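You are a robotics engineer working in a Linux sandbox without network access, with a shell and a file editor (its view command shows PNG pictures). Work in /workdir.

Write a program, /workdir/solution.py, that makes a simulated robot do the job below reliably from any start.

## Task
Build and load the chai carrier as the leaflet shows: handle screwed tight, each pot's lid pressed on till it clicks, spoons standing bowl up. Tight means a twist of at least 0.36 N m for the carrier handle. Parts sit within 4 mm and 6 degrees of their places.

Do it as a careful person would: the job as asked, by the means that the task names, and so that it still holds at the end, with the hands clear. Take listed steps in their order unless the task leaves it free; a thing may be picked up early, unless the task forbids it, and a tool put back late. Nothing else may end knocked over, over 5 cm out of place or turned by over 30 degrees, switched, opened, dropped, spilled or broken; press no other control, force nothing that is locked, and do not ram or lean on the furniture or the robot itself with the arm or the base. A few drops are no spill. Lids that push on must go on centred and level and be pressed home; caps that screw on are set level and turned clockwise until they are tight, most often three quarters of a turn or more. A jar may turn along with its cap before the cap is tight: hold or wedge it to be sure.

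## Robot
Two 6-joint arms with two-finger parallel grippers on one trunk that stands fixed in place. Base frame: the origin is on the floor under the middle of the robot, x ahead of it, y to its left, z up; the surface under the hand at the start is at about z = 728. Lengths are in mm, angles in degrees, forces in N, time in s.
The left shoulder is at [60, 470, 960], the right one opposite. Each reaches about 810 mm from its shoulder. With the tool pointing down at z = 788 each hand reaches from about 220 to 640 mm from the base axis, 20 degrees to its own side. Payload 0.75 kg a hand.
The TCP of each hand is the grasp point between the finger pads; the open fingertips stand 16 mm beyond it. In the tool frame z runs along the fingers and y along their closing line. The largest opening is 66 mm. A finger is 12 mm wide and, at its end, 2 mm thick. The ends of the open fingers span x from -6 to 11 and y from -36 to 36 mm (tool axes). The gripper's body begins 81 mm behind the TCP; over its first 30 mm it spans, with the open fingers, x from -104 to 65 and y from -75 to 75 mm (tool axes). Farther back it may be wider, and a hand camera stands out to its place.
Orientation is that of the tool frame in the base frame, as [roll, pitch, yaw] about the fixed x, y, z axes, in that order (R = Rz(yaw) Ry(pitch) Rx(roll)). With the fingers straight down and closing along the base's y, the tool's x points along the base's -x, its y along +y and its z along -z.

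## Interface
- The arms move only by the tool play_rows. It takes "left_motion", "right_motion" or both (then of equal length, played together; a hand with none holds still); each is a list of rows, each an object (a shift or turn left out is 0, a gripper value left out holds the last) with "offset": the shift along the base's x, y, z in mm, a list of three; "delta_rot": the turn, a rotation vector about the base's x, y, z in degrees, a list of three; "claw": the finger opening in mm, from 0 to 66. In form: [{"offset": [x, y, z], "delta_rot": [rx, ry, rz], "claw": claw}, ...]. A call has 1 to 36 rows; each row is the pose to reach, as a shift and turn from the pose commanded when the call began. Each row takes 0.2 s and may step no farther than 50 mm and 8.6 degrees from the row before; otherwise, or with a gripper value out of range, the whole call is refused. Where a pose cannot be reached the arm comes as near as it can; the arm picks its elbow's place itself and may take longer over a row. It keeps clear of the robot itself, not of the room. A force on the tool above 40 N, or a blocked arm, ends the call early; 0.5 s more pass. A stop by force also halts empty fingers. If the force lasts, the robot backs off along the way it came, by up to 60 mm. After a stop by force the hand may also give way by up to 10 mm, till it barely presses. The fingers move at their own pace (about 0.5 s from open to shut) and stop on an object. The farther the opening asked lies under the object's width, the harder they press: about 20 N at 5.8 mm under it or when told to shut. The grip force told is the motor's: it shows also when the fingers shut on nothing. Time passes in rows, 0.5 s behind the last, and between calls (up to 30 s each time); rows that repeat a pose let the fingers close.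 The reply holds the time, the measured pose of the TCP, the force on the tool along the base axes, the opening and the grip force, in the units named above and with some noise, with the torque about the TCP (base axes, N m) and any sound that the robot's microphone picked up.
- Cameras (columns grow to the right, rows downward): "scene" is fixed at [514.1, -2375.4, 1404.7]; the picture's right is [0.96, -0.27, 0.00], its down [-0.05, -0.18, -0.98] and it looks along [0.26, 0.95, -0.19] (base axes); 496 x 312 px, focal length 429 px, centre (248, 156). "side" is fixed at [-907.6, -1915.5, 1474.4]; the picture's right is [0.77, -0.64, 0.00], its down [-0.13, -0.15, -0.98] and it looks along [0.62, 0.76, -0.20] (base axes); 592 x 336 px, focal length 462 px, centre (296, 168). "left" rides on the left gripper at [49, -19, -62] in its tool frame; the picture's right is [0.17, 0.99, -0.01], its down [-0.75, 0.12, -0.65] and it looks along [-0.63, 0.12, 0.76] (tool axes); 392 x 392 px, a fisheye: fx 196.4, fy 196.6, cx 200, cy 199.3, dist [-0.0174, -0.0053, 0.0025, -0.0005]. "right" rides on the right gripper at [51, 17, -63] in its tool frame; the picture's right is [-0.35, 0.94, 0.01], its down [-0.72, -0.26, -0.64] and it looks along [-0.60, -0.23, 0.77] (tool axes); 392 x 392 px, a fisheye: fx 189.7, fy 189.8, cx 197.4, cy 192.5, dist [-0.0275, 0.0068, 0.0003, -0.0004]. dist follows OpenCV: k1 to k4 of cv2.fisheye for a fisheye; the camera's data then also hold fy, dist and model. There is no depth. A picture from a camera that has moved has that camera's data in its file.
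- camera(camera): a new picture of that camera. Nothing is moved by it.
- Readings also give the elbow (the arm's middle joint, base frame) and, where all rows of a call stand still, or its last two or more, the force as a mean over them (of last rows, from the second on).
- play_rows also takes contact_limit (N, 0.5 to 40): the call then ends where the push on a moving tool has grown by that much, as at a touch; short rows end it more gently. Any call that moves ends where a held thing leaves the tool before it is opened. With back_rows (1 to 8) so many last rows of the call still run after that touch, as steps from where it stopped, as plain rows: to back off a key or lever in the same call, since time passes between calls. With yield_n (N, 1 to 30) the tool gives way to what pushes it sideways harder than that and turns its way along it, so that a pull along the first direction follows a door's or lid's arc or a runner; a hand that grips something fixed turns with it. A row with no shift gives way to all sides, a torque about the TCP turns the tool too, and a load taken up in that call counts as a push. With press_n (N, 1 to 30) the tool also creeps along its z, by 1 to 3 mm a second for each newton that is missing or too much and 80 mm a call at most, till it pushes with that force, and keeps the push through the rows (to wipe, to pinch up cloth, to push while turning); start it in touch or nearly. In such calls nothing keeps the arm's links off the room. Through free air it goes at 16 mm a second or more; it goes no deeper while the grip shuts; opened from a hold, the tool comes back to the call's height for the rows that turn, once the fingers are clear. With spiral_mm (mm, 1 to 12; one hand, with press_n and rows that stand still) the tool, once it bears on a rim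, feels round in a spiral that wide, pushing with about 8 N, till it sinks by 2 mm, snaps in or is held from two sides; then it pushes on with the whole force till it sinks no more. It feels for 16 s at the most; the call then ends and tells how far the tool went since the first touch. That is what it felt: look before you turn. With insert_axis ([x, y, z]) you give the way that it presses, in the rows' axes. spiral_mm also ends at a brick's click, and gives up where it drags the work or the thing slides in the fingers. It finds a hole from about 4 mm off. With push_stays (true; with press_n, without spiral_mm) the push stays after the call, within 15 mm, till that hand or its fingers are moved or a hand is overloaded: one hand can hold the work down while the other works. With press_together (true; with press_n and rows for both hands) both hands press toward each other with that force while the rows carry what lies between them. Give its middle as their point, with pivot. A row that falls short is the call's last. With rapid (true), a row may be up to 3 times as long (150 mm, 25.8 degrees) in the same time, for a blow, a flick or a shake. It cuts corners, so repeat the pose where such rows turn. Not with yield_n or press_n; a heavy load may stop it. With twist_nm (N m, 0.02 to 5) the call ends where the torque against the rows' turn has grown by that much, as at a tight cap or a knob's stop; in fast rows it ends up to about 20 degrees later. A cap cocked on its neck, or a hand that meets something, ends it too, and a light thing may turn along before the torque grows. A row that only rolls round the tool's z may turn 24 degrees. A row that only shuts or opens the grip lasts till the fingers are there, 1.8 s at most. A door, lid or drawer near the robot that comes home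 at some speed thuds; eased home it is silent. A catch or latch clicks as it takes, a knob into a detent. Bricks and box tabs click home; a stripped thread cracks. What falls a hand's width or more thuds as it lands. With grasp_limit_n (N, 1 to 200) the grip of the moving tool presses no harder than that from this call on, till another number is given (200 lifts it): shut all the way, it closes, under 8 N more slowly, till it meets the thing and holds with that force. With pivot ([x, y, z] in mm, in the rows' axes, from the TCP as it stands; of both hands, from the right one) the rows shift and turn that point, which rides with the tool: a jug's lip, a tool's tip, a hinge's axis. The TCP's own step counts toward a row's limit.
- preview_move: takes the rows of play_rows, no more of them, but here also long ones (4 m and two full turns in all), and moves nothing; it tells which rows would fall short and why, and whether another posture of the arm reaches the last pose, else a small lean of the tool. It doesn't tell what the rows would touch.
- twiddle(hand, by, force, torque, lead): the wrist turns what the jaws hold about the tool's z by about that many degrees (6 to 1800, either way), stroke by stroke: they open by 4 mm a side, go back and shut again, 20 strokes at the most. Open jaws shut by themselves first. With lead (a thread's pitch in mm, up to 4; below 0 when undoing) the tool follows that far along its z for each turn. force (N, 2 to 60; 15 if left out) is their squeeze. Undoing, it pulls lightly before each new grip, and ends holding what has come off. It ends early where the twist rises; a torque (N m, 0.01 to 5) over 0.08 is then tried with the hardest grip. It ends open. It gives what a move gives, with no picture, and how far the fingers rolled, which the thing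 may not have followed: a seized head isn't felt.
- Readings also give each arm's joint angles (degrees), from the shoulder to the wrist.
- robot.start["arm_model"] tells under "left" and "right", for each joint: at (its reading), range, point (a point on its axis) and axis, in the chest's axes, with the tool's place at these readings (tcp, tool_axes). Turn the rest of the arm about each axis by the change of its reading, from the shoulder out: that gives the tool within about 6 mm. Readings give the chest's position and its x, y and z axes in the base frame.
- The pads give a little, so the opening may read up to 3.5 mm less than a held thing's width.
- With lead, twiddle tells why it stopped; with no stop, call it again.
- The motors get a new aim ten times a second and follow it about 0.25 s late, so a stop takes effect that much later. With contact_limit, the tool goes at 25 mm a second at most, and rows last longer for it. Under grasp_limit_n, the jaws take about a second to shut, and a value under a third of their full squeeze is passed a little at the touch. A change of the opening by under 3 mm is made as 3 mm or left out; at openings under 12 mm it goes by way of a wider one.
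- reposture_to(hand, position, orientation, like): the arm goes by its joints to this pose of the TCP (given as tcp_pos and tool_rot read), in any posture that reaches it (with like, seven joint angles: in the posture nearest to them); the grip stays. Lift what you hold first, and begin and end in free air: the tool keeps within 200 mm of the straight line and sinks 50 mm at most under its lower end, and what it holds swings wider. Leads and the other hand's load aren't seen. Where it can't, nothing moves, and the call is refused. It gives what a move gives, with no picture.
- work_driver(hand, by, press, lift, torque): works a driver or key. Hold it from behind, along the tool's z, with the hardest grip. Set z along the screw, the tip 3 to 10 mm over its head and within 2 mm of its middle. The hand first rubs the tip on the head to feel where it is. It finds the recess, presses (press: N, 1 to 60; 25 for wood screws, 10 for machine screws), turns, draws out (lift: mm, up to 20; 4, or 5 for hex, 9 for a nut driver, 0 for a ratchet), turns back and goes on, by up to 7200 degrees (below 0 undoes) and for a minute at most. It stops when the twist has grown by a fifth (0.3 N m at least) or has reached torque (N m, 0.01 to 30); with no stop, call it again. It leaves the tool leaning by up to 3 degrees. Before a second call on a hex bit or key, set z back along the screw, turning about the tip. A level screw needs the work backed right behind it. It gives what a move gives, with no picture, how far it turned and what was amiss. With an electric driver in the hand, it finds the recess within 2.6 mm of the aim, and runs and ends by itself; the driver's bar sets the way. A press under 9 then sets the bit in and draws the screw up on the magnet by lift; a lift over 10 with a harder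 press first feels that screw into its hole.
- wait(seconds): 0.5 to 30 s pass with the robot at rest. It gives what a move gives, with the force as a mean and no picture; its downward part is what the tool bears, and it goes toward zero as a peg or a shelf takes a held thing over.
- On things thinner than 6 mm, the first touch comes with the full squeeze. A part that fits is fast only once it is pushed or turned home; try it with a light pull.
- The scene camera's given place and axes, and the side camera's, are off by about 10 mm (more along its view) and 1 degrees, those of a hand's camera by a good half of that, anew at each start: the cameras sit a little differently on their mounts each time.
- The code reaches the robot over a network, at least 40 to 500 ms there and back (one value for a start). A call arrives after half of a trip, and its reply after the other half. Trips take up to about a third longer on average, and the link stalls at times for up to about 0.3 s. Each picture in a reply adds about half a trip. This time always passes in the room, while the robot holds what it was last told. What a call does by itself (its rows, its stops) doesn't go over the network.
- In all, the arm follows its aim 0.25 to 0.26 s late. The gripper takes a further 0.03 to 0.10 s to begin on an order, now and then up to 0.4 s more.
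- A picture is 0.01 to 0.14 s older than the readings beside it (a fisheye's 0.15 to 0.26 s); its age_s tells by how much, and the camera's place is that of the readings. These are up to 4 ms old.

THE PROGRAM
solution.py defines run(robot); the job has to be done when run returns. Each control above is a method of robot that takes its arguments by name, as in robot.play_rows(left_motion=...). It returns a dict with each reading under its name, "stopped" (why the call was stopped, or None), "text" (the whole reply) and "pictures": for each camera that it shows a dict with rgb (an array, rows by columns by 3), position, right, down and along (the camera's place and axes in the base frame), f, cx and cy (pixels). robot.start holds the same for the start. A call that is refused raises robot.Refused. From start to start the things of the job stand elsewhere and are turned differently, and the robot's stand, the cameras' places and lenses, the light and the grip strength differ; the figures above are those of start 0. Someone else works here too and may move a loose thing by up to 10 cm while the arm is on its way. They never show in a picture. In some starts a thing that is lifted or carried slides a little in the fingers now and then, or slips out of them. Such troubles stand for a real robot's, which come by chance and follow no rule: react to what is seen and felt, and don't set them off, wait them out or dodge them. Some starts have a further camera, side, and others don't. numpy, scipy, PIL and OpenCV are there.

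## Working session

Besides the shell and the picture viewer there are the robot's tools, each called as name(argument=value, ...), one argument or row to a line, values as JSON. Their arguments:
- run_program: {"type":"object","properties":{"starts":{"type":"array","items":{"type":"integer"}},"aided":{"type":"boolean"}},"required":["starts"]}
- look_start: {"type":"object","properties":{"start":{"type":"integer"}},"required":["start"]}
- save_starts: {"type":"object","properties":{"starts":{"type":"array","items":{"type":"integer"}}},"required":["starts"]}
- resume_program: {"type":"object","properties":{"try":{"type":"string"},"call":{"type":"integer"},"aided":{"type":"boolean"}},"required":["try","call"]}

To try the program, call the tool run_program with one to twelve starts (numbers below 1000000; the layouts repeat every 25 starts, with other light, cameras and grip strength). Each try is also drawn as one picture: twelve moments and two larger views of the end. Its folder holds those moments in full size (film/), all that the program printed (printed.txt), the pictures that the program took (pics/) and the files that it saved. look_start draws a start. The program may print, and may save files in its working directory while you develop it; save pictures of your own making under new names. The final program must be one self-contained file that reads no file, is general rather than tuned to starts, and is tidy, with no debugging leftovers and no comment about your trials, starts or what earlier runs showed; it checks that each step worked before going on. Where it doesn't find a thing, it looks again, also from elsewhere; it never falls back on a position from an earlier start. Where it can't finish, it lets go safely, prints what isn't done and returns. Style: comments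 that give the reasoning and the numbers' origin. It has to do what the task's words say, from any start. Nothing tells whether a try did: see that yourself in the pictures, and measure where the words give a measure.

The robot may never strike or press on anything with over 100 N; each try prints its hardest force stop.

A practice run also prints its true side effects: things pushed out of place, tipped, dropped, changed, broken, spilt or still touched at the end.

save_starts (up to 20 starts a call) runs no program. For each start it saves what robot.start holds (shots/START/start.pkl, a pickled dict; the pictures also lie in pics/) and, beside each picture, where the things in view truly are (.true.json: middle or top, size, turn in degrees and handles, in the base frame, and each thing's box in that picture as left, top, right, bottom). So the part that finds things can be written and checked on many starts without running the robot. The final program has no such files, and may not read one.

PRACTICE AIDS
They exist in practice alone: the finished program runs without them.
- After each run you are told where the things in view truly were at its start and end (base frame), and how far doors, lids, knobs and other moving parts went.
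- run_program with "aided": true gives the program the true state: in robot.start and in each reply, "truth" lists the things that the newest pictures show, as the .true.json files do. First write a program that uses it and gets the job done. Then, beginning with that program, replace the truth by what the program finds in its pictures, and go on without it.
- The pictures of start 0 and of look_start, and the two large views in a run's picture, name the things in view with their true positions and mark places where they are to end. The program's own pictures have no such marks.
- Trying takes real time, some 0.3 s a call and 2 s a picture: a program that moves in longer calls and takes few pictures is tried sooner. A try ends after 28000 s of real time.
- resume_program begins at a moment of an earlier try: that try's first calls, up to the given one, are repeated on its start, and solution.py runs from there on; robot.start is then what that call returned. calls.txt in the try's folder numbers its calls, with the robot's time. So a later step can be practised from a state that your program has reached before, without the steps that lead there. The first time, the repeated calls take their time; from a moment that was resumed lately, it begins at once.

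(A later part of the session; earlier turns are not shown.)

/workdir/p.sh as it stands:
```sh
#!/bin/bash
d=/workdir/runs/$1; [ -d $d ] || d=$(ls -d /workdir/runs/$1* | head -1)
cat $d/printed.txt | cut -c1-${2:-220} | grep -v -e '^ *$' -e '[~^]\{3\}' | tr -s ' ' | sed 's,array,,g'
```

```bash
cd /workdir && cat src/60_plan.py src/90_run.py
```

```text
# --------------------------------------------------------------------------------------
# Choosing how to hold a thing, so that one grip serves both to take and to place it.
# --------------------------------------------------------------------------------------
class Grips:
    """Tool poses in a thing's axes, each with its cost, the width between the pads, and
    the opening to come with. `ends` are the same grips at the time of placing."""

    def __init__(self, *families):
        self.families, rows = families, []
        for point, azimuths, tilts, short, width, opening, cost, *rolled in families:
            azimuth, tilt, roll = combos(azimuths, tilts, (0, 180))
            # The pads' middle line lies 2.5 mm off the TCP.
            poses = aimed(point, azimuth, tilt, roll + sum(rolled)) @ shift([-2.5, 0, -short])
            rows.append((poses, cost + (tilt / 50)**2, 0 * tilt + width, 0 * tilt + opening))
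        self.poses, self.costs, self.widths, self.openings = map(np.concatenate, zip(*rows))
        self.ends = self


TILTS, FINE_TILTS = np.arange(0, 71, 7), np.arange(0, 43, 2)
GRIPS = {  # where the fingers aim, azimuths, tilts, how far short the TCP stays, width, opening, cost
    # A glass at the limit of the reach is taken with the very tips.
    "glass": Grips((72 * Z, [0], TILTS, 0, 54, 66, 0), (76 * Z, [0], TILTS[7:], 12, 54, 66, 1.5),
                   *[(79 * Z, [0], (56, 60, 64, 68), short, 53, 66, short / 5) for short in (19, 23, 27)]),
    "pot": Grips((60 * Z, [0], TILTS, 2, 49.5, 66, 0)),
    "lid": Grips((24.5 * Z, [0], TILTS, 6.5, 16, 34, 0)),
    "sleeve": Grips((26 * Z, [0], TILTS, 3, 22, 40, 0.15), (28 * Z, [0], (37, 39, 41), 7, 22, 40, 0)),
    # A spoon is held by its stem: its rounded bowl would swivel between the pads. Steep
    # fingers have to pass the bowl's flat faces; slanting ones reach under it from any side.
    "spoon": Grips((77 * Z, [0], np.arange(0, 71, 2.5), 10, 6, 22, 0),
                   (67 * Z, np.arange(15, 180, 15), TILTS[6:], 10, 6, 22, 0.3),
                   (67 * Z, [90], np.arange(42, 127, 7), 14, 6, 22, 1)),
    # The handle by its stem where it balances, by its bar from above, or, as it lies, across its bar.
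    "handle": Grips(*[(z * Z, [90], np.arange(35, 127, 7), 10, 8, 26, cost) for z, cost in ((62, 1), (74, 0.1), (82, 0), (88, 0.1))],
                    (70 * Z, [70, 110], np.arange(42, 127, 14), 11.5, 8, 20, 0.8),
                    (92 * Z, [60, 68, 112, 120], np.arange(56, 99, 7), 11.5, 8, 20, 1.2),
                    (105 * Z, [90], np.arange(76, 127, 14), 10, 8, 26, 1),
                    (BAR_HEIGHT * Z, [0], TILTS[:4], 4, 18.5, 40, 0),
                    *[([x, 0, BAR_HEIGHT], np.arange(48, 133, 7), [76, 90], 9, 17, 31, 1, 90) for x in (24, -24)]),
    # The plate is held by a web between two holes near its middle; farther out it twists free.
    "plate": Grips(([50, 0, -1.5], [0, 180], FINE_TILTS, 6, 28, 50, 1.5),
                   ([0, 40, -1.5], [270], FINE_TILTS, 6, 48, 66, 0), ([0, 40, -1.5], [90], FINE_TILTS, 6, 48, 66, 1)),
    "rest": Grips(*[(at, [90, 270], np.arange(0, 50, 4), 9, 12, 26, abs(at[1]) / 100)
                    for at in box((89, -89), (45, 24, -24, -45), [10])]),
}
# A part that has toppled may also be taken by its middle, to be turned round as it lies.
TOPPLED_GRIPS = {kind: Grips(*GRIPS[kind].families, (z * Z, [0], np.arange(63, 141, 7), short, width, opening, 0))
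                 for kind, z, short, width, opening in (("glass", 48, 2, 50.5, 66), ("pot", 38, 2, 49.5, 66), ("sleeve", 17, 10, 22, 40))}
# A spoon lies so low that only the fingers' lower corners get past its stem, by 2.3 mm.
TOPPLED_GRIPS["spoon"] = Grips(*[(z * Z, [90], (90 - slant, 90 + slant), 13.7 + slant / 10, 6, 20, slant / 30)
                                 for z in (60, 76) for slant in range(0, 36, 7)])
CAMERA_AT = [50, 0, -62]  # in the tool's axes, about the same for both hands
# A camera that looks straight along a pot cannot tell its lean.
GRIPS["pot"].costs += 1.5 * (norm(apply(GRIPS["pot"].poses, [CAMERA_AT])[:, 0, :2]) < 33)
# It does not see a spoon's tip that lies behind the fingers, whose ends are 28 degrees in from it.
_sight = unit(origin(inv(GRIPS["spoon"].poses)) - CAMERA_AT)
GRIPS["spoon"].costs += 5 * (_sight[:, 0] < -np.sin(np.radians(22)))
# In a grip of under 31 N the plate sags about the closing line, till the fingers jam in its
# holes at a tilt of about 44 degrees. The nearer the grip is to that tilt, the better.
FIRM_GRIP = 31
SAGGING_GRIPS, _sagged = [Grips(([50, 0, -1.5], [180], tilts, 5, 28, 50, 2), ([0, 40, -1.5], [270], tilts, 5, 48, 66, 0))
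                          for tilts in (FINE_TILTS, 44 + 0 * FINE_TILTS)]
SAGGING_GRIPS.ends = _sagged
SAGGING_GRIPS.costs += (lean(SAGGING_GRIPS.poses) - lean(_sagged.poses)) / 20
for _grips in (GRIPS["plate"], _sagged):  # a camera that skims the plate tells poorly how it hangs
    _grips.costs += (50 / np.maximum(apply(_grips.poses, [CAMERA_AT])[:, 0, 2], 20))**2
# Once it is on the base, the plate is only pulled or held still, so any web will do.
WEB_GRIPS = Grips(*[([x, 0, -1.5], [0, 180], TILTS[:8], 6, 28, 50, 0) for x in (50, 128, -50, -128)],
                  *[([0, y, -1.5], [90, 270], TILTS[:8], 6, 48, 66, 0) for y in (40, -40)],
                  *[(at, [0, 180], TILTS[:8], 6, 8.5, 30, 1.5) for at in box((50, 128, -50, -128), (70, -70), [-1.5])],
                  *[(at, [90, 270], TILTS[:8], 6, 8.5, 30, 2) for at in box((158, -158), (40, -40), [-1.5])])
# In the carrier, only a spoon's bowl stands out over the glasses. Edge on, it is narrower.
BOWL_GRIPS = Grips(*[(z * Z, azimuths, TILTS, short, 7, opening, cost) for z, short, cost in ((104, 9, 0), (109, 12, 2))
                     for azimuths, opening in ((np.r_[0:360:10], 34), (np.r_[-30:31:10, 150:211:10], 24))])
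# The turns about its own z under which a thing is the same to take, and the same once placed.
ANY_TURN, HALF_TURN = turn(2, np.arange(0, 360, 10)), turn(2, np.array([0, 180]))
ROUND = ("glass", "pot", "lid", "sleeve")
BACK = 48.0  # the hand comes and goes along its fingers from this far off
# How far a thing is lifted to come free, or lowered to go home: the depth of its seat and more.
STROKE = {"glass": 52, "pot": 52, "lid": 25, "sleeve": 66, "spoon": 48, "handle": 30, "plate": 36, "rest": 30}


def rate(room, arm, thing, grips, places, obstacles):
    """The cost of every grip (last axis) on a thing at each of several poses; infinite
    where the hand cannot get there, or cannot come and go freely."""
    stroke = STROKE[thing.kind] * (grips is not BOWL_GRIPS)
    reserve = min(room.reserve, 0) if arm.held is thing else room.reserve
    poses = places[:, None] @ grips.poses
    stops = np.array([poses, poses @ shift(-BACK / 2 * Z), poses @ shift(-BACK * Z),
                      *[shift(stroke * part * Z) @ poses for part in (1 / 3, 2 / 3, 1)]])
    q, far = backward(arm.shoulder, stops)
    # Room to the limits for later corrections, roughly in millimetres at the fingers.
    spare = np.minimum(q - arm.zeros - JOINT_LOW, JOINT_HIGH + arm.zeros - q) * [4, 4, 2, 0.6, 0.6, 0.6]
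    spare = np.minimum(spare.min(-1), WRIST_REACH - far).min(0)
    body = hand_pieces(arm)
    ok = (spare > max(reserve, 0)) & (np.abs(q - q[0]).max((0, -1)) < 35) & (clearance(grips.poses, body, thing.shape.spheres) > reserve)
    gap = np.full(ok.shape, reserve - 2.0)
    gap[ok] = clearance(stops[:, ok].reshape(-1, 4, 4), body, obstacles, room.table).reshape(len(stops), -1).min(0) - 4
    floor = room.table - 30 * (thing.kind == "rest")  # on its low bars, the tips are meant to come that near
    for opening in np.unique(grips.openings):
        some = (gap > reserve - 2) & (grips.openings == opening)
        closing = zip(finger_pieces(opening), finger_pieces(grips.widths[grips.openings == opening].min()))
        fingers = clearance(stops[:, some].reshape(-1, 4, 4), list(map(np.vstack, closing)), obstacles, floor)
        gap[some] = np.minimum(gap[some], fingers.reshape(len(stops), -1).min(0))
    cost = 1.5 * np.exp(-gap / 5) + np.exp(-np.abs(spare) / 8) + (q[0, ..., 3] / 110)**2 + (q[0, ..., 5] / 300)**2
    cost += 0.7 * np.exp(-np.abs(WRIST_REACH - far[0]) / 20)  # a stretched arm is less steady
    if thing.kind == "rest":  # it comes down some millimetres off, and has to be taken again from there
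        around = clearance(places, thing.shape.pieces, obstacles)[:, None]
        cost += 4 * np.exp(-around / 8) + 3 * np.exp(-gap / 8)
    if thing.kind == "handle":  # the plate has to show under its foot, and the picture ends 59 degrees out
        sight = unit(origin(inv(grips.poses @ arm.mount) @ shift(-25 * Z)))
        cost += np.clip((np.degrees(np.arccos(sight[:, 2])) - 59) / 8, 0, 1.5)
        socket = apply(inv(grips.poses), ring(9 * Z, 13, 12)[:, :3]).reshape(-1, 3)  # nor may the fingers hide that
        hidden = behind(map(faces_of, finger_pieces(9, FINGER_SEEN)), socket, origin(arm.mount), 0)
        cost += hidden.reshape(-1, 12).mean(1)**3
    for pose in room.failed:  # what has gone wrong once is tried another way
        cost += np.exp(-norm(origin(poses) - origin(pose)) / 60 - norm(norm(poses[..., :3, :3] - pose[:3, :3])) / 0.6)
    return np.where(gap > reserve - 2, cost, np.inf)


def free_spots(room, thing, obstacles, least_gap=10, way=0):
    """Poses in which a thing can be put down for a while, as usual (way 0) or on its side (1).
    Only the ground between the parts as first seen is known to be bare table."""
    if thing.stands_in_hole:  # it is just turned where it stands
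        return thing.pose @ ANY_TURN[1:18:2]
    if thing.kind == "spoon" and not way:
        holes = room.one("block").pose @ shift(BLOCK_HOLES)
        return np.vstack([hole @ ANY_TURN[:18] for hole in holes
                          if not any(norm(origin(spoon.pose) - origin(hole)) < 10 for spoon in room.all("spoon"))])
    pose, _, period = RESTS[thing.kind][-way]
    pose = shift(-apply(pose, thing.shape.middle) * [1, 1, 0]) @ pose
    axes = shift(room.centre) @ turn(2, bearing(axis_of(room.one("base").pose, 0)))
    x, y, yaw = combos(range(-400, 480, 16), range(-96, 330, 16), np.arange(0, period or 1, period / 12 or 1))
    poses = axes @ shift(np.c_[x, y, 0 * x]) @ turn(2, yaw) @ pose
    beyond = (apply(poses, thing.shape.corners)[..., :2] @ room.ground[:, :2].T).max(1) + room.ground[:, 2]
    gap = np.minimum(clearance(poses, thing.shape.pieces, obstacles), 20 - beyond.max(1))
    spacing = np.clip(np.sqrt(np.sum(gap > least_gap)), 8, 40) * (2 if period == 360 else 1)  # a few hundred at most
    found = []
    while gap.max() > least_gap:
        best = gap.argmax()
        found.append(poses[best])
        gap[(yaw == yaw[best]) & (np.hypot(x - x[best], y - y[best]) < spacing)] = 0
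    if thing.kind == "sleeve" and not way:  # small enough to stand between the holes of the ring plate
        found += list(room.one("plate").pose @ shift(box([0], (29, -29), [0])))
    return np.reshape(found, (-1, 4, 4))


class Plan:
    """The cheapest way for one of the arms to take a thing to one of the targets. Where no
    single grip serves well, it leads to a spot where another grip or arm can take over.
    `later` are the obstacles at the time of placing, if they differ from those now."""
    EXTRA_MOVE = 2.5

    def __init__(self, room, thing, targets, arms=None, later=None, relay=False, grips=None):
        arms, grips = arms or room.arms, grips or (TOPPLED_GRIPS if thing.toppled else GRIPS)[thing.kind]
        alike = ANY_TURN if thing.kind in ROUND else HALF_TURN
        if thing.seat is not None or thing.kind == "rest":  # these are not to be turned end for end unasked
            alike = alike[:1]
        now = room.obstacles([thing])

        def costs(places, grips=grips, obstacles=now):  # by place, then by arm and grip
            rates = [rate(room, arm, thing, grips, places.reshape(-1, 4, 4), obstacles) + grips.costs / 2 for arm in arms]
            return np.hstack(rates).reshape(*places.shape[:-2], -1)

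        self.thing, self.arm, self.cost = thing, arms[0], np.inf
        if not len(targets):
            return
        taking, placing = costs(thing.pose @ alike), costs(targets, grips.ends, now if later is None else later)
        self.cost, self.final = (taking.min(0) + placing.min(0)).min(), True
        if relay and self.cost > 2 * self.EXTRA_MOVE and taking.min() < np.inf:
            spots = np.vstack([free_spots(room, thing, now, way=way) for way in range(1 + thing.toppled)])
            spots = spots[:, None] @ alike[::2 if thing.kind in ROUND else 1]
            if len(spots):
                passing = np.array([costs(spot) for spot in spots])
                best = passing.min(1)
                onward = (best + placing.min(0)).min(1) + self.EXTRA_MOVE
                onward = np.minimum(onward, ((best[:, None] + best).min(2) + onward).min(1) + self.EXTRA_MOVE)
                total = (best + taking.min(0)).min(1) + onward
                if total.min() < self.cost:
                    self.cost, self.final = total.min(), False
                    targets, placing = spots[total.argmin()], passing[total.argmin()]
        choice = (taking.min(0) + placing.min(0)).argmin()
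        side, i = divmod(choice, len(grips.poses))
        turned = alike[taking[:, choice].argmin()]
        self.grip, self.target = turned @ grips.poses[i], targets[placing[:, choice].argmin()] @ inv(turned)
        self.end_grip = turned @ grips.ends.poses[i]
        self.arm, self.width, self.opening = arms[side], grips.widths[i], grips.openings[i]


# --------------------------------------------------------------------------------------
# Running the steps, and recovering from trouble.
# --------------------------------------------------------------------------------------
def set_aside(room, arm):
    """Put what is held back where it came from, or else on any free spot."""
    thing = arm.held
    turns = ANY_TURN if thing.kind in ROUND else HALF_TURN
    spots = arm.taken_from[None]
    if thing.kind not in ("plate", "spoon"):  # these two go nowhere but on their rest or block
        spots = spots[clearance(spots, thing.shape.pieces, room.obstacles()) > 0]
        spots = np.vstack([spots, free_spots(room, thing, room.obstacles())])
    put_down(room, arm, best_place(room, arm, (spots[:, None] @ turns).reshape(-1, 4, 4)))


def set_down_anyhow(room, arm):
    """The last resort: go over the spot that the thing came from, if there is a way, and lower
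    it till it rests on whatever is below, or as far as the arm can."""
    arm.guess_command()
    arm.fix_command()
    hands = np.array([arm.taken_from @ inv(arm.in_hand), arm.taken_at])  # as it stood, or as it was taken
    q, ok = arm.solve(shift(np.outer((0, 30, 70, 120, 200), Z)) @ hands[:, None])
    for goal in [goal for goal in q[:, 1:][ok[:, 1:] & ok[:, :1]] if room.route(arm, goal) is not None][:1]:
        with contextlib.suppress(Trouble):
            room.travel(arm, goal)
    if arm.held:
        lowest = apply(arm.pose @ arm.in_hand, arm.held.shape.corners)[:, 2].min()
        with contextlib.suppress(Trouble):
            lower(arm, shift((room.table - lowest) * Z) @ arm.pose)
    release(arm)


def clear_hands(room):
    """Let go of everything without dropping it, and take the hands away."""
    for arm in sorted(room.arms, key=lambda arm: bool(arm.held and arm.held.seat is None)):
        for unload in (set_aside, set_aside, set_down_anyhow, set_down_anyhow):
            try:
                if arm.held and arm.held.seat is None:
                    unload(room, arm)
                elif not room.is_parked(arm):
                    release(arm)
                room.park(arm)
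                break
            except Exception as trouble:
                note('CLEARING', repr(trouble), '>'.join(f.name for f in traceback.extract_tb(trouble.__traceback__)[1:]))  #DEV
                print(f"While clearing the {arm.side} hand: {trouble}.")
                room.failed.append(arm.pose)


TRIES = 5


def attempt(robot, room, what, step, *args):
    """Do a step; after trouble, let go, see how things stand now, and try again."""
    for tries in range(TRIES):
        try:
            if tries and room.ground is not None:
                look_again(room, everywhere=tries > 1)
            step(room, *args)
            checkpoint(room)  #DEV
            room.failed, room.reserve = [], RESERVE
            return True
        except Exception as trouble:  # also a refused call, or a fit that breaks down on some picture
            print(f"Trouble with {what}: {trouble}.")
            note('TROUBLE', type(trouble).__name__, 'at', '>'.join(f.name for f in traceback.extract_tb(trouble.__traceback__)[1:]))  #DEV
            room.failed += [arm.pose for arm in room.arms if not room.is_parked(arm)]
            clear_hands(room)
    return False


def run(robot):
    room = Room(robot)
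    steps = [("the parts found", prepare)] + STEPS
    room, steps = resume(robot, room, steps)  #DEV
    while steps and (attempt(robot, room, *steps[0]) or steps[0][1] is clear_way):  # that one can wait
        steps.pop(0)
    steps += [step for step in LAST_STEPS if "rest" in room.homes and not attempt(robot, room, *step)]
    clear_hands(room)
    print("Not done: " + "; ".join(step[0] for step in steps) + "." if steps else "The carrier is built and loaded.")
```

```bash
cd /workdir && cat src/20_arm.py && cat tools/off.py && ./p.sh 074_start246 w | tail -60
```

```text
# --------------------------------------------------------------------------------------
# The arms.
# --------------------------------------------------------------------------------------
# Link sizes, read off robot.start["arm_model"]: the upper arm is cranked by 60 in 300.
UPPER_ARM = np.array([60.0, 0.0, 300.0])
FOREARM, HAND = 300.0, 199.7
# The wrist reaches 606 from the shoulder; stopping short keeps the elbow clearly bent.
WRIST_REACH = 598.0
# The model's joint ranges, less a margin where the job can spare it. The wrist always stays
# bent one way, since it has to whirl round to pass through straight.
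JOINT_LOW = np.array([-150.0, -60.0, 25.0, -168.0, 9.0, -168.0])
JOINT_HIGH = np.array([150.0, 70.0, 165.0, 168.0, 122.0, 168.0])
JOINT_STIFFNESS = np.array([95, 145, 230, 70, 110, 27])  # N m per radian, from pushes on the table
WIDE_OPEN = 66.0


class Trouble(Exception):
    """A step did not work out; the message says what was seen or felt."""


def forward(shoulder, q):
    """Tool pose for joint angles (..., 6)."""
    q = np.moveaxis(np.asarray(q), -1, 0)
    return (shoulder @ turn(2, q[0]) @ turn(1, q[1]) @ shift(UPPER_ARM) @ turn(1, q[2])
            @ shift(FOREARM * Z) @ turn(2, q[3]) @ turn(1, q[4]) @ turn(2, q[5])
            @ shift(HAND * Z))


def backward(shoulder, pose):
    """Joint angles for tool poses, elbow up, and the wrist's distance from the shoulder."""
    pose = inv(shoulder) @ pose
    wrist = origin(pose) - HAND * axis_of(pose)
    far, upper = norm(wrist), norm(UPPER_ARM)
    crank = np.arctan2(UPPER_ARM[0], UPPER_ARM[2])
    bend = np.arccos(np.clip((far**2 - upper**2 - FOREARM**2) / (2 * upper * FOREARM), -1, 1))
    rise = np.arctan2(FOREARM * np.sin(bend), upper + FOREARM * np.cos(bend))
    q0 = bearing(wrist)
    q1 = np.degrees(np.arctan2(norm(wrist[..., :2]), wrist[..., 2]) - rise - crank)
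    q2 = np.degrees(bend + crank)
    m = turn(1, -q1 - q2) @ turn(2, -q0) @ pose
    q5 = np.degrees(np.arctan2(m[..., 2, 1], -m[..., 2, 0]))
    return np.stack([q0, q1, q2, bearing(axis_of(m)), lean(m), q5], -1), far


def trails(q):
    """Reading minus command of each joint after it has moved down its scale (first row) or
    up it (second row). Measured in free air; the shoulder's share grows as it leans out."""
    out = np.sin(np.radians(q[1]))
    sag = np.array([0, 0.92 + out, 0.42, 0, 0, 0])
    friction = np.array([0.15, 0.92 + 0.52 * out, 0.38, 0.2, 0.26, 0.15])
    return np.array([sag + friction, sag - friction])


class Arm:
    """One arm: turns true poses into rows, and readings into true poses."""

    def __init__(self, robot, side):
        self.robot, self.side, self.partner = robot, side, None
        self.sign = 1 if side == "left" else -1
        start = robot.start
        self.nominal = shift(np.add(start["arm_model"][side]["point"][1], start["chest position"]))
        # What calibration corrects: the shoulder's place, the joints' zeros, the camera.
        self.shoulder, self.zeros = self.nominal, np.zeros(6)
        self.heard = ""  # the sounds during this arm's moves
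        self.read(start)
        self.told_mount = inv(self.reading) @ told_pose(start["pictures"][side])
        self.mount, self.mount_firmness = self.told_mount, np.eye(6)
        self.extra_trail = np.zeros((2, 6))
        self.guess_command()
        self.lens_radius = self.grey = None
        self.held = self.in_hand = self.held_width = None  # the thing in the fingers, its pose and width there
        self.taken_from = self.taken_at = None  # its pose and the hand's when it was taken

    def read(self, reply):
        self.reply = reply
        self.heard += reply.get("heard") or ""
        self.reading = shift(reply[self.side + "_tcp_pos"])
        self.reading[:3, :3] = Rotation.from_euler(
            "xyz", reply[self.side + "_tool_rot"], degrees=True).as_matrix()
        self.width = reply[self.side + "_gripper_width"]
        # The told joint angles come in tenths of a degree, a millimetre at the hand.
        self.q = backward(self.nominal, self.reading)[0]

    def true_pose(self, q):
        return forward(self.shoulder, q + self.zeros)

    @property
    def pose(self):
        return self.true_pose(self.q)

    def solve(self, pose, reach=WRIST_REACH):
        """Motor angles for true poses, and whether each is within reach."""
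        q, far = backward(self.shoulder, pose)
        q = q - self.zeros
        return q, (far < reach) & np.all((q > JOINT_LOW) & (q < JOINT_HIGH), -1)

    def outward(self, point):
        return bearing(point - origin(self.shoulder))

    def play(self, commands, claw=None, **options):
        """Send commanded poses as rows. Tells why the robot stopped early, if it did."""
        poses = [self.command]
        for pose in commands:  # split what exceeds a row's 50 mm or 8.6 degrees
            last, step = poses[-1], untwist(inv(poses[-1]) @ pose)
            parts = int(max(norm(step[:3]) / 48, norm(step[3:]) / 8.2)) + 1
            poses += [between(last, pose, (i + 1) / parts) for i in range(parts)]
        for first in range(1, len(poses), 20):  # 20 rows turn less than half a turn
            chunk, rows = poses[first:first + 20], []
            for pose in chunk:
                rows.append({"offset": (origin(pose) - origin(self.command)).tolist(),
                             "delta_rot": untwist(pose @ inv(self.command))[3:].tolist()})
                if claw is not None:
                    rows[-1]["claw"] = float(np.clip(claw, 0, WIDE_OPEN))
            self.read(self.robot.play_rows(**{self.side + "_motion": rows}, **options))
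            self.command = chunk[-1]
            short = [text for key, text in self.reply.items() if "out of reach" in key]
            for arm in (self, self.partner) if self.reply["stopped"] or short else ():
                arm.guess_command()
            if self.held and self.width < 0.55 * self.held_width:
                raise Trouble(f"the {self.let_go().name} has slipped out of the fingers")
            if self.reply["stopped"] or short:
                return self.reply["stopped"] or short[0]
        return None

    def let_go(self):
        """Count the held thing as standing on its own from now on."""
        thing, self.held = self.held, None
        thing.pose = self.pose @ self.in_hand
        return thing

    def guess_command(self):
        """Rows count from the commanded pose, which is not told. At the start and after a
        stop of either arm it lies about where the arm stands, less its sag."""
        self.command = forward(self.nominal, self.q - trails(self.q).mean(0))
        self.command_known = False
        self.sense = np.zeros(6)  # the way each joint moved last
        self.effort = 0.0

    def fix_command(self):
        """Make the commanded pose known again by naming it outright."""
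        if self.command_known:
            return
        angles = Rotation.from_matrix(self.command[:3, :3]).as_euler("xyz", degrees=True)
        try:
            self.read(self.robot.reposture_to(
                hand=self.side, position=origin(self.command).tolist(), orientation=angles.tolist(),
                like=list(self.reply[self.side + "_joint angles"])))
        except self.robot.Refused:
            return
        self.command_known = not self.reply["stopped"]

    def aim(self):
        return backward(self.nominal, self.command)[0]

    def follow(self, path, effort=0.0, **options):
        """Go along motor angles, each joint aimed ahead by what it is going to trail, and
        by `effort` more. A joint that need not move keeps its aim; nor is it turned back
        through its whole friction for a trifle."""
        self.fix_command()
        at, aim, aims = self.q.copy(), self.aim() - self.effort, []
        for q in path:
            moves = np.abs(q - at + 0.03 * self.sense) > 0.07
            self.sense[moves] = np.sign(q - at)[moves]
            at[moves] = q[moves]
            aim = np.where(moves, at - np.choose(self.sense > 0, trails(q) + self.extra_trail), aim)
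            aims.append(aim + effort)
        self.effort = effort
        # One more row at the end: the arm follows a quarter of a second late.
        return self.play(forward(self.nominal, aims + aims[-1:]), **options)

    def straight(self, goal, start=None, step=25.0, reach=WRIST_REACH):
        """Motor angles along a straight line to a pose, or None where that leaves the reach."""
        path = [self.q if start is None else start]
        begin = self.true_pose(path[0])
        way = untwist(inv(begin) @ goal)
        count = int(max(norm(way[:3]) / step, norm(way[3:]) / min(step / 2, 6))) + 1
        for i in range(count):
            q, ok = self.solve(begin @ twist(way * (i + 1) / count), reach)
            if not ok or np.abs(q - path[-1]).max() > 30:
                return None
            path.append(q)
        return path[1:]

    def move(self, goal, step=25.0, **options):
        """Straight to a pose, `step` mm to a row. It may take a little more reach than was planned."""
        path = self.straight(goal, step=step, reach=WRIST_REACH + 4)
        if path is None:
            raise Trouble(f"the {self.side} arm cannot reach {origin(goal).round()}")
        return self.follow(path, **options)

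    def settle(self, goal, within=0.7, tries=5):
        """In free air: repeat a move till the readings say that the hand is there. The
        motors' aims come in steps, so each try lands anew within about 0.6 mm."""
        wanted = self.solve(goal)[0]
        for _ in range(tries):
            miss, asked = origin(self.pose) - origin(goal), wanted - self.q
            if norm(miss[:2]) < within and abs(miss[2]) < within + 1:
                break
            self.move(goal, step=12.0)
            # Friction differs from place to place: allow for most of what was missed here.
            learnt = 0.5 * np.clip(self.q - wanted, -0.4, 0.4) * np.array([asked < -0.1, asked > 0.1])
            self.extra_trail = np.clip(self.extra_trail + learnt, -0.7, 0.7)

    def grip(self, opening, **options):
        self.play([self.command] * 2, claw=opening, **options)
        return self.width

    def strength(self):
        """How hard the empty fingers can squeeze."""
        opening = self.width
        self.grip(0, grasp_limit_n=200)
        force = self.reply[self.side + "_grip_force"]
        self.grip(opening)
        return force

    def look(self):
        return View(self, self.robot.camera(camera=self.side)["pictures"][self.side])


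import glob,sys,types,time,os
from common import *
np.set_printoptions(precision=2,suppress=True,linewidth=220)
for f in sorted(glob.glob('/workdir/src/[0-9]*.py')): exec(compile(open(f).read(),f,'exec'))
class FakeRobot:
    def __init__(s,d): s.start=d
def over(view,outs=(),k=3,crop=None,mask=False,gamma=1):
    im=np.uint8((np.asarray(view.rgb)/255.)**gamma*255)
    if mask is not False:
        m=view.clear if mask is True else mask
        im=im.copy();im[(cv2.dilate(m,np.ones((3,3)))-m)>0]=(0,0,255)
    im=cv2.resize(im,None,fx=k,fy=k,interpolation=cv2.INTER_CUBIC)
    for o,col in zip(outs,[(0,255,0),(255,0,255),(0,255,255),(255,255,0)]*20):
        for u in view.project(np.asarray(o)[:,:3]): cv2.circle(im,tuple(np.int32(((u+.5)*k-.5)*8)),8,col,-1,cv2.LINE_AA,3)
    if crop is not None:
        c=np.int32(view.project(np.asarray(crop[0],float))*k);h=int(crop[1]*k);im=np.pad(im,((h,h),(h,h),(0,0)));c=np.clip(c,0,392*k).astype(int);im=im[c[1]:c[1]+2*h,c[0]:c[0]+2*h]
    return im[::-1,::-1]
exec(compile(open('/workdir/src/dev.py').read(),'/workdir/src/dev.py','exec'))
np.set_printoptions(precision=2,suppress=True,linewidth=220)
def rd(run,name):
    r=load(glob.glob(f'/workdir/runs/{run}')[0]+f'/{name}.pkl')
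    if name=='views':
        for v in r:
            if v.rgb.ndim<3: v.rgb=cv2.imdecode(v.rgb,-1);v.clear=cv2.imdecode(v.clear,-1)
    return r
def pin(view,at,half,n=400,outs=(),gamma=1,up=Z):
    "virtual pinhole picture looking at a point, +-half mm wide there"
    at=np.asarray(at,float);d=unit(at-view.eye);r=unit(np.cross(d,up));dn=np.cross(d,r)
    u,v=np.meshgrid(*[np.linspace(-half,half,n)]*2)
    px=view.project(at+u[...,None]*r+v[...,None]*dn)
    im=cv2.remap(view.rgb,np.float32(px),None,cv2.INTER_CUBIC);im=np.uint8((im/255.)**gamma*255)
    for o,col in zip(outs,[(0,255,0),(255,0,255),(0,255,255),(255,255,0)]*20):
        P=np.asarray(o)[:,:3]-view.eye;P=P/(P@d)[:,None]*norm(at-view.eye)
        for a,b in zip(P@r,P@dn): cv2.circle(im,(int((a/half+1)/2*(n-1)*8),int((b/half+1)/2*(n-1)*8)),8,col,-1,cv2.LINE_AA,3)
    return im
def wire(piece,n=8):
    h=ConvexHull(piece);E=set()
    for s,nb,eq in zip(h.simplices,h.neighbors,h.equations):
        for k in range(3):
            if eq[:3]@h.equations[nb[k]][:3]<.999: E.add(tuple(sorted(np.delete(s,k))))
    return np.vstack([np.linspace(piece[a],piece[b],n) for a,b in E])
def surveys(pat='0[01][923]_start*'):
    return sorted([d.split('/')[-2] for d in glob.glob(f'/workdir/runs/{pat}/ck_sur.pkl')],key=lambda d:int(d.split('start')[1]))
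def sur(d):
    V=rd(d,'views');_,(room,plate,G)=rd(d,'ck_sur');DEV['truth']=V[-1].truth;return V,room,plate,G
def get(run,k):
    _,room=rd(run,f'ck_{k}')
    for t in room.things: t.shape=SHAPES[t.kind]
    return roomcut: invalid byte/character position ‘w’
Try 'cut --help' for more information.
```

```bash
cd /workdir && cat p.sh t.sh; ./p.sh 074_start246 220 | tail -50; cat src/dev.py
```

```text
#!/bin/bash
d=/workdir/runs/$1; [ -d $d ] || d=$(ls -d /workdir/runs/$1* | head -1)
cat $d/printed.txt | cut -c1-${2:-220} | grep -v -e '^ *$' -e '[~^]\{3\}' | tr -s ' ' | sed 's,array,,g'
#!/bin/bash
for d in $(ls -dv /workdir/runs/$1*); do echo "== $(basename $d)"; /workdir/p.sh $(basename $d) 130 | grep -e rouble -e TROUBLE -e MOVED -e "Not done" -e built -e "^real" -e Error -e While -e '^ File' -e 'tight route' -e 'robot says' | grep -v "'snap'" | head -${2:-14}; done
[685/128] PLAN glass left True inf 86.8 0.0 [ 2.5 0. 72. ] [375. 211.7 727.3]
Trouble with glass 6 in its hole: no hand can get at the glass.
[685/128] TROUBLE Trouble at insert>fetch>pick>grasp>get_ready
[691/129] carrier 0.94 348 [-0. -0.1 1.4 0.1 0. 0. ]
[735/149] looked again []
[735/149] PLAN glass left True inf 86.73 0.0 [ 2.5 0. 72. ] [374.8 211.7 727.5]
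Trouble with glass 6 in its hole: no hand can get at the glass.
[735/149] TROUBLE Trouble at insert>fetch>pick>grasp>get_ready
[740/150] carrier 0.93 346 [-0.1 0.1 1.3 0. 0. -0. ]
[784/170] looked again []
[784/170] PLAN glass left True inf 86.89 0.0 [ 2.5 0. 72. ] [375. 211.8 727.4]
Trouble with glass 6 in its hole: no hand can get at the glass.
[784/170] TROUBLE Trouble at insert>fetch>pick>grasp>get_ready
[789/171] carrier 0.94 344 [0.6 0.4 1.3 0. 0. 0. ]
[833/191] looked again []
[833/191] PLAN glass left True inf 86.84 0.0 [ 2.5 0. 72. ] [375.3 211.2 727.4]
Trouble with glass 6 in its hole: no hand can get at the glass.
[833/191] TROUBLE Trouble at insert>fetch>pick>grasp>get_ready
[836/191] PLAN rest right True 2.46 12.01 12.0 [ 89. -49.3 18.3] [ 478.9 -265.1 722.1]
[840/192] seen rest 1.9 [-1.1 1.3 -0.7 -0. 0. -0.1]
[843/192] at [ 0.5 0.7 -0.9 0. 0.1 -0.1]
[844/192] width 10.8 [ 1.2 -0.6 -1.2 0.3 0.3 -0.2]
[846/193] hold rest 0.83 148 [ 0.7 0.2 -0.2 0.4 0.1 -0. ] 10.8
[850/194] hold rest 0.8 167 [ 1.9 0.2 1.4 0.5 -6.6 0.2] 10.8
[852/194] put [3.2 0.1 0.9]
[855/195] seen rest 1.8 [ 2.6 0.5 -0.2 0. 0. 0. ]
[855/195] PUSH left 0.67 16.86 200.32 -5.37 14.0 -50.0 [10.1 86.7 3.9]
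[862/195] towed [-0.4 3.4 -1.9 -0.6 -0.2 0.4] [([450.0, 75.0, 751.0], -91.0, 0)] [([450.0, 75.0, 836.0], 78.0, 0)]
[867/196] carrier 0.91 343 [-6.8 -0.6 0.9 0.1 -0.1 4. ]
[867/196] PUSH left 0.57 24.22 148.03 -8.87 14.0 -60.0 [26.6 86.7 3.9]
[873/196] towed [ 0.8 2.7 -0.8 -0.7 -0. -0.1] [([501.0, 63.0, 751.0], -92.0, 0)] [([501.0, 63.0, 836.0], 77.0, 0)]
[878/197] carrier 0.94 341 [-0.1 -1.3 0.8 0.1 0. -1.2]
[878/197] PUSH left 0.68 11.49 97.48 -7.67 14.0 -60.0 [28.8 86.5 3.9]
[883/197] towed [ 1.3 1.5 -0.7 -0.4 0.1 0.2] [([551.0, 54.0, 751.0], -93.0, 0)] [([551.0, 54.0, 836.0], 76.0, 0)]
[888/198] carrier 0.95 348 [ 1.5 -1.5 0.5 0. 0. -1.2]
[888/198] PUSH left 0.81 1.63 47.22 -6.25 21.0 -70.0 [22.8 87.4 3. ]
[894/198] towed [ 2.6 0.3 -0.6 -0.1 -0.1 0.1] [([590.0, 56.0, 751.0], -90.0, 0)] [([590.0, 56.0, 836.0], 80.0, 0)]
[899/199] carrier 0.93 356 [-5.7 1.3 0.5 0.1 0. 3.9]
[899/199] PLAN rest right True 1.68 4.0 4.0 [ 89. -22.1 19.2] [408. 74.5 722.1]
[904/200] seen rest 1.43 [ 0.8 1.7 -0. 0. 0. 0.3]
[908/200] at [-0.1 0.6 -1. 0.1 -0.1 -0.2]
[909/200] width 10.8 [-0.2 0.6 -1. 0.1 -0.1 -0.1]
[911/201] hold rest 0.87 84 [ 3.8 -0.9 2.3 -1.5 -8.6 -1.3] 10.8
[914/202] hold rest 0.87 95 [ 1.3 -0.2 0.5 0.1 -1. 0.1] 10.8
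[916/202] put [ 1.3 1.3 -0.3]
[919/203] seen rest 1.38 [ 0.6 1.7 -0.5 -0. -0. 0.1]
[919/203] CHECKPOINT 10 clock 1626.5
[919/203] CHECKPOINT 11 clock 1626.5
Not done: glass 6 in its hole; the plate's rest out of the way; the white pot in its hole; the green pot in its hole; the white lid pressed on; the green lid pressed on; the far spoon in its hole; the near spoon in its h
real 2080 MB 871 cpu 218
# ---------------- development only ----------------
import pickle, time, traceback, sys, io
np.set_printoptions(precision=1, suppress=True, linewidth=220)
DEV = {'views': [], 'calls': 0, 'log': [], 'truth': {}, 'clock': 0, 'rec': []}
def _fmt(a): return round(float(a), 2) if isinstance(a, (float, np.floating)) else a
def note(*a): print(f"[{DEV['calls']}/{len(DEV['views'])}]", *map(_fmt, a))
def record(tag, *a): DEV['rec'].append((tag, DEV['calls'], len(DEV['views']), a))
class Spy:
    def __init__(s, robot): s._r = robot; s.start = robot.start; s.Refused = robot.Refused
    def __getattr__(s, name):
        f = getattr(s._r, name)
        def call(**kw):
            r = f(**kw); DEV['calls'] += 1
            DEV.update({k: v for k, v in r.items() if k.endswith(('_tcp_pos', '_grip_force'))})
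            if 'truth' in r:
                for t in r['truth']:
                    old = [o for o in DEV['truth'] if o['name'] == t['name'] and all(norm(np.subtract(o['centre'], n['centre'])) > 9 for n in r['truth'] if n['name'] == t['name'])]
                    d = [round(norm(np.subtract(DEV[a + '_tcp_pos'], t['centre']))) for a in ('left', 'right')]
                    held = any(DEV[a + '_grip_force'] > 5 and k < (130 + 120 * ('slide_carrier' in [f.name for f in traceback.extract_stack()])) for a, k in zip(('left', 'right'), d))
                    if old and not held and not ('spoon' in t['name'] and t['tilt'] < 8 and min(d) < 50) and 'slide_carrier' not in [f.name for f in traceback.extract_stack()] and not DEV.get('quiet') and all(norm(np.subtract(o['centre'], t['centre'])) > 9 for o in DEV['truth'] if o['name'] == t['name']):
                        note('!!MOVED', t['name'], old[0]['centre'], t['centre'], t['tilt'], 'hands', d)
                DEV['truth'] = r['truth']
            DEV['clock'] = r.get('clock', DEV['clock'])
            DEV['log'].append((DEV['calls'], name, kw, {k: v for k, v in r.items() if k not in ('pictures',)}))
            extra = {k: v for k, v in r.items() if not k.startswith(('left_', 'right_', 'chest', 'head', 'left joints', 'right joints')) and k not in ('text', 'truth', 'pictures', 'clock', 'taken', 'stops so far') and v}
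            if extra: note('   robot says', extra)
            return r
        return call
_look = Arm.look
def _devlook(self):
    v = _look(self); v.index = len(DEV['views']); v.truth = DEV['truth']; v.call = DEV['calls']; c = copy.copy(v); c.rgb = cv2.imencode('.png', v.rgb)[1]; c.clear = cv2.imencode('.png', v.clear)[1]; DEV['views'].append(c); return v
Arm.look = _devlook
_follow = Arm.follow
def _devfollow(self, path, **o):
    q0 = self.q.copy(); r = _follow(self, path, **o)
    record('follow', self.side, q0, np.array(path), self.q.copy(), self.aim(), self.sense.copy(), self.command_known, r, getattr(self.held, 'name', None)); return r
Arm.follow = _devfollow
def feel(a): return np.r_[a.reply[a.side + '_wrist_force']], 100 * np.r_[a.reply[a.side + '_torque']], a.width, a.reply[a.side + '_grip_force']
View.__getstate__ = lambda s: {k: v for k, v in s.__dict__.items() if k != 'tone'}
class _P(pickle.Pickler):
    def persistent_id(s, o):
        if isinstance(o, Spy): return 'ROBOT'
        if isinstance(o, type) and globals().get(o.__name__) is o and o.__module__ == Arm.__module__: return o.__name__
def dump(name, obj):
    with open(name, 'wb') as f: _P(f).dump(obj)
def load(name, robot=None):
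    class U(pickle.Unpickler):
        def persistent_load(s, pid): return robot if pid == 'ROBOT' else globals()[pid]
    return U(open(name, 'rb')).load()
RESUME = None
DEV['step'] = 0
def checkpoint(room):
    dump(f'ck_{DEV["step"]}.pkl', (DEV['calls'], room)); note('CHECKPOINT', DEV['step'], 'clock', DEV['clock']); DEV['step'] += 1
    if DEV['step'] > DEV.get('last', 99): raise SystemExit
def resume(robot, room, steps):
    if not RESUME: return room, steps
    DEV['calls'], room = load(f'/workdir/runs/{RESUME[0]}/ck_{RESUME[1]}.pkl', robot); DEV['step'] = RESUME[1] + 1
    if isinstance(room, tuple): room = room[0]; room.homes = {'rest': room.rest_home, 'base': room.base_home}; room.wanted = dict(STOCK, rest=1); room.in_work = None
    for t in room.things: t.shape = SHAPES[t.kind]
    if len(room.arms) > 1: room.arms[1].partner, room.arms[0].partner = room.arms
    room.facing = getattr(room, 'facing', 0.)
    LAST_STEPS[:] = LAST_STEPS[max(0, DEV['step'] - len(steps)):]
    return room, steps[DEV['step']:]
def rel(name, spot=None):
    "true pose relative to the base"
    b = true('base')
    if not b: return None
    b = b[0]; B = shift([*b['centre'][:2], b['foot_top_z'][0]]) @ turn(2, wrap(b['yaw'] + 90, 180) - 90)
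    r = [(apply(inv(B), t['centre'])[:2], t['foot_top_z'][0] - b['foot_top_z'][0], t['tilt']) for t in true(name) if t['name'].endswith(name)]
    return [x for x in r if spot is None or norm(x[0] - np.array(spot)[:2]) < 30]
def stock_errors(room):
    out = []
    for t in room.things:
        T = [x for x in DEV['truth'] if x['name'].endswith(t.kind) and (t.name == t.kind or t.name.split()[0] in x['name'])]
        e = min([norm((t.middle - x['centre'])[:2]) for x in T], default=0)
        if e > 10: out.append((t.name, t.middle, round(e)))
    return out
def true(name): return [t for t in DEV['truth'] if name in t['name']]
def tsay(name): return [(t['centre'], t['yaw'], t['tilt']) for t in true(name)]
_run = run
def run(robot):
    t0 = time.time(); DEV['truth'] = robot.start.get('truth', {})
    if RESUME: Room.__init__ = lambda *a: None
    try: _run(Spy(robot))
    except SystemExit: pass
    except Exception: print(traceback.format_exc())
    finally:
        dump('views.pkl', DEV['views']); dump('log.pkl', DEV['log']); dump('rec.pkl', DEV['rec'])
        import resource; print('real', round(time.time() - t0), 'MB', resource.getrusage(0).ru_maxrss // 1000, 'cpu', round(time.process_time())); print(' ' * 3000)
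```

```bash
cd /workdir && grep -h "PLAN glass" runs/0[4-7]*/printed.txt | head -5; ls runs/074_start246; cat src/35_shapes.py | sed -n 1,187p
```

```text
[479/84] PLAN glass right True 0.84 20.98 21.0 [ 2.  -1.2 71.1] [399.1 -37.7 731.5]
[504/88] PLAN glass left True 1.4 0.06 0.0 [ 2.3 -0.9 72. ] [318.8 -32.7 731.5]
[533/92] PLAN glass left True 0.69 13.97 14.0 [ 1.6 -1.9 71.4] [404.5  62.1 732.1]
[563/96] PLAN glass left True 0.73 14.02 14.0 [ 2.3 -0.8 71.4] [323.8  66.7 731.4]
[588/100] PLAN glass left True 2.17 41.98 42.0 [-1.6  0.9 70.3] [408.1 140.3 730.9]
calls.txt
ck_0.pkl
ck_1.pkl
ck_10.pkl
ck_11.pkl
ck_2.pkl
ck_3.pkl
ck_4.pkl
ck_5.pkl
ck_6.pkl
ck_7.pkl
ck_8.pkl
ck_9.pkl
film
film.png
log.pkl
pics
printed.txt
rec.pkl
solution.py
views.pkl
# --------------------------------------------------------------------------------------
# The parts. All sizes were measured in close pictures of the hand cameras.
# --------------------------------------------------------------------------------------
def spheres(points, radius):
    return np.c_[points, np.broadcast_to(radius, len(points))]


def rod(a, b, radius, spacing):
    return spheres(np.linspace(a, b, int(norm(np.subtract(b, a)) / spacing) + 2), radius)


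@functools.lru_cache(maxsize=200)
def hull_faces(corners):
    return np.unique(ConvexHull(np.reshape(corners, (-1, 3))).equations.round(4), axis=0)


def faces_of(piece):
    return hull_faces(tuple(piece.ravel().tolist()))


def behind(solid, points, eye, margin):
    """Which of the points lie behind the faces of some convex pieces, grown by a margin."""
    hidden = np.zeros(len(points), bool)
    for faces in solid:
        near = points @ faces[:, :3].T + faces[:, 3] - margin
        fall = near - (faces[:, :3] @ eye + faces[:, 3] - margin) + 1e-9
        enters = np.where(fall > 0, near / fall, 0).max(1).clip(0)
        hidden |= enters < np.where(fall < 0, near / fall, 1).min(1).clip(max=1)
    return hidden


def lathe(*sections):
    """Cones on the z axis from (bottom, top, radius) or (bottom, top, radius, top radius)."""
    return [(s[0] * Z, s[1] * Z, s[2], s[-1]) for s in sections]


class Shape:
    """A solid of cones, boxes and ovals in its own axes, with z = 0 at its foot. It gives
    its outline for the cameras, convex pieces for when it is carried, and spheres for when
    it is in the way."""

    def __init__(self, cones=(), boxes=(), ovals=(), lines=(), spacing=4.0, see_through=False):
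        self.cones, self.ovals, self.spacing, self.see_through = cones, ovals, spacing, see_through
        self.pieces, lines, balls = [], list(lines), []
        ends = [(*point, radius) for a, b, ra, rb in cones for point, radius in ((a, ra), (b, rb))]
        for a, b, ra, rb in cones:
            rims = [(frame(point, b - a, Y), radius) for point, radius in ((a, ra), (b, rb))]
            self.pieces.append(np.vstack([placed(at, ring(0, r, 14))[:, :3] for at, r in rims]))
            for at, r in rims:
                balls += [spheres(placed(at, ring(0, k * r, int(k * r * 0.7) + 3))[:, :3], 0.3) for k in (1, 0.6)]
                if not see_through and ends.count((*origin(at), r)) == 1:  # not a smooth joint
                    lines.append(placed(at, ring(0, r, int(5 * r / spacing) + 6)))
            part = np.linspace(0, 1, int(norm(b - a) / 8) + 3)[1:-1]
            balls.append(spheres(a + np.outer(part, b - a), np.minimum(
                ra + part * (rb - ra), np.minimum(part, 1 - part) * norm(b - a))))
        for xs, ys, zs in boxes:
            corners = box(xs, ys, zs)
            self.pieces.append(corners)
            lines += [edge(a, b, int(norm(b - a) / spacing / 2) + 1)
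                      for i, a in enumerate(corners) for b in corners[:i] if np.sum(a != b) == 1]
            balls.append(spheres(box(*[np.linspace(hi, lo, int((hi - lo) / spacing / 2.7) + 1)
                                       for lo, hi in (xs, ys, zs)]), 0.3))
        for centre, radii in ovals:
            self.pieces.append(centre + radii * unit(box(*[(-1, 0, 1)] * 3)))
            balls.append(spheres(self.pieces[-1], 0.5))
        self.lines, self.spheres = np.vstack(lines), np.vstack(balls)
        self.faces = [faces_of(piece) for piece in self.pieces]
        self.corners = np.vstack(self.pieces)
        self.middle = (self.corners.min(0) + self.corners.max(0)) / 2
        self.size = norm(self.corners - self.middle).max()

    def outline(self, eye):
        """The edges and contours that can be seen from a point."""
        lines = [self.lines]
        for a, b, ra, rb in self.cones:
            at = frame(a, b - a, eye - a)
            away, _, height = apply(inv(at), eye)
            facing = (ra + (rb - ra) * height / norm(b - a)) / away
            if abs(facing) < 0.95:
                for out in heading(np.degrees(np.arccos(facing)) * np.array([1, -1])) @ at[:3, :3].T:
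                    lines.append(edge(a + ra * out, b + rb * out, int(norm(b - a) / self.spacing) + 2))
        for centre, radii in self.ovals:
            circle = placed(frame(0 * Z, (eye - centre) / radii, X + Y + Z), ring(0, 1, 30))
            lines.append(np.c_[centre + circle[:, :3] * radii, unit(circle[:, 3:6] * radii), circle[:, 6]])
        lines = np.vstack(lines)
        return lines[~self.hides(lines[:, :3] + 0.3 * unit(eye - lines[:, :3]), eye, -0.1)]

    def hides(self, points, eye, margin):
        return behind([] if self.see_through else self.faces, points, eye, margin)


# The ring plate and the base have x along their length; the plate has z = 0 on its top.
BIG_HOLES = box((-128, -50, 50, 128), (40, -40), [0])
PIN_HOLES = box((-89, 89), [0], [0])
SPOON_HOLES = box([0], (58, -58), [0])
HOLE_RADIUS = 25.7
PLATE_OUTLINE = np.vstack([ring(c, HOLE_RADIUS, 28) for c in BIG_HOLES]
                          + [ring(c, 3.9, 8) for c in (*PIN_HOLES, 0 * Z)]
                          + [ring(c, 3.4, 8) for c in SPOON_HOLES] + [rectangle(162.2, 74.2, 0)])
# Heights above the table: the plate's top on its wooden rest, and the parts of the carrier.
PLATE_REST, TRAY_FLOOR, PLATE_SEAT, PIN_TOP, STUD_TOP = 19.0, 4.0, 41.0, 48.0, 56.0
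LEANING = turn(0, -20)  # a leaflet
BAR_HEIGHT = 131.2  # the axis of the handle's wooden bar above its socket's mouth
BOWL_MIDDLE = 102 * Z  # of a spoon, from its tip


class Perforated(Shape):
    """The ring plate: thin, and things show through its holes."""

    def outline(self, eye):
        away = norm(PLATE_OUTLINE[:, :3] - eye)
        return PLATE_OUTLINE[away < max(10 * eye[2], away.min() + 15)]  # seen edge on, its holes would fit any line

    def hides(self, points, eye, margin):
        crossing = points + (eye - points) * (points[:, 2:] / (points[:, 2:] - eye[2] + 1e-9))
        return ((points[:, 2] * eye[2] < -np.abs(eye[2])) & np.all(np.abs(crossing) < [163, 75, 1], 1)
                & (cdist(crossing, BIG_HOLES).min(1) > HOLE_RADIUS - margin))


SHAPES = {
    "plate": Perforated(boxes=[((-162, 162), (-74, 74), (-3, 0))]),
    "base": Shape(lathe((TRAY_FLOOR, STUD_TOP - 0.5, 3.8))
                  + [(at + a, at + b, ra, rb) for at in PIN_HOLES
                     for a, b, ra, rb in lathe((TRAY_FLOOR, 38, 7), (38, PIN_TOP, 3))]
                  + [(at + TRAY_FLOOR * Z, at + 19 * Z, 8.5, 8.5) for at in SPOON_HOLES],
                  boxes=[((-165, 165), (-77, 77), (0, 10))]),
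    "sleeve": Shape(lathe((0, 34, 11)), lines=[ring(34 * Z, 4.6, 10)], spacing=3),
    "handle": Shape(lathe((0, 17.5, 12.9), (17.5, 25.5, 12.8, 5), (25.5, BAR_HEIGHT - 9, 5))
                    + [(x0 * X + BAR_HEIGHT * Z, x1 * X + BAR_HEIGHT * Z, r0, r1)
                       for x0, x1, r0, r1 in ((-39.6, 0, 8, 10.8), (0, 39.6, 10.8, 8))]),
    "glass": Shape(lathe((0, 85, 21, 28.5)), spacing=9, see_through=True,
                   lines=[ring(85 * Z, 27.7, 44, RIDGE), ring(7 * Z, 20, 16, RIDGE), ring(1 * Z, 20, 20, RIDGE)]),
    "pot": Shape(lathe((1, 69.3, 24.3)), lines=[ring(69.3 * Z, 22.3, 30)]),
    "lid": Shape(lathe((0, 11, 28), (11, 22, 6), (22, 27, 8))),
    "spoon": Shape(lathe((0, 86, 2.55)), ovals=[(BOWL_MIDDLE, np.array([12, 3.5, 18]))],
                   lines=[ring(0, 2.55, 40)]),  # its tip is small, but counts much
    # Not parts of the carrier: the plate's rest, and the block that the spoons stand in.
    "rest": Shape(boxes=[((-95, -83), (-69, 69), (0, 16)), ((83, 95), (-69, 69), (0, 16)),
                         ((-84, 84), (-6, 6), (0, 6))]),
    "block": Shape(boxes=[((-40, 40), (-22, 22), (6, 36)), ((-100, 40), (-30, 30), (0, 6))], spacing=3),
    # Only in the way: the tiffin's bowls, and the leaflets, which lean back over their feet.
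    "bowl": Shape(lathe((0, 52, 50)), spacing=6),
    "leaflet": Shape(boxes=[((-206, 206), (0, 3), (0, 300))], spacing=9,
                     lines=[placed(inv(LEANING), edge([x, 0, 1], [x, 150, 1], 16)) for x in (-207, 207)]),
}
SHAPES["leaflet"].spheres[:, 3] = 12  # its place is found only roughly
BLOCK_HOLES = box((-22, 22), [0], [6])


class Thing:
    """A part with its pose on the table; while an arm holds it, that arm knows the pose."""

    def __init__(self, name, pose):
        self.name, self.kind = name, name.split()[-1]
        self.shape, self.pose = SHAPES[self.kind], pose
        self.seat = None  # once it is fitted: its pose in the axes of the base

    @property
    def middle(self):
        return apply(self.pose, self.shape.middle)

    @property
    def stands_in_hole(self):
        return self.kind == "spoon" and lean(self.pose) < 20

    @property
    def toppled(self):
        return self.kind in ("glass", "pot", "sleeve", "spoon") and lean(self.pose) > 45

    def spheres(self):
        return spheres(apply(self.pose, self.shape.spheres[:, :3]), self.shape.spheres[:, 3])

    def takes_up(self, point, margin):
        """Whether it stands on that spot of the table."""
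        local = apply(inv(self.pose), np.r_[point[:2], self.middle[2]])
        if self.kind == "base":
            local[2] = TRAY_FLOOR
        return any(np.all(faces[:, :3] @ local + faces[:, 3] < margin) for faces in self.shape.faces)

    def hides(self, points, eye):
        """Which points it hides from the eye."""
        rays = unit(points - eye)
        if norm(np.cross(rays, self.middle - eye)).min() > self.shape.size:
            return np.zeros(len(points), bool)
        return self.shape.hides(apply(inv(self.pose), points), apply(inv(self.pose), eye), 1.0)
```

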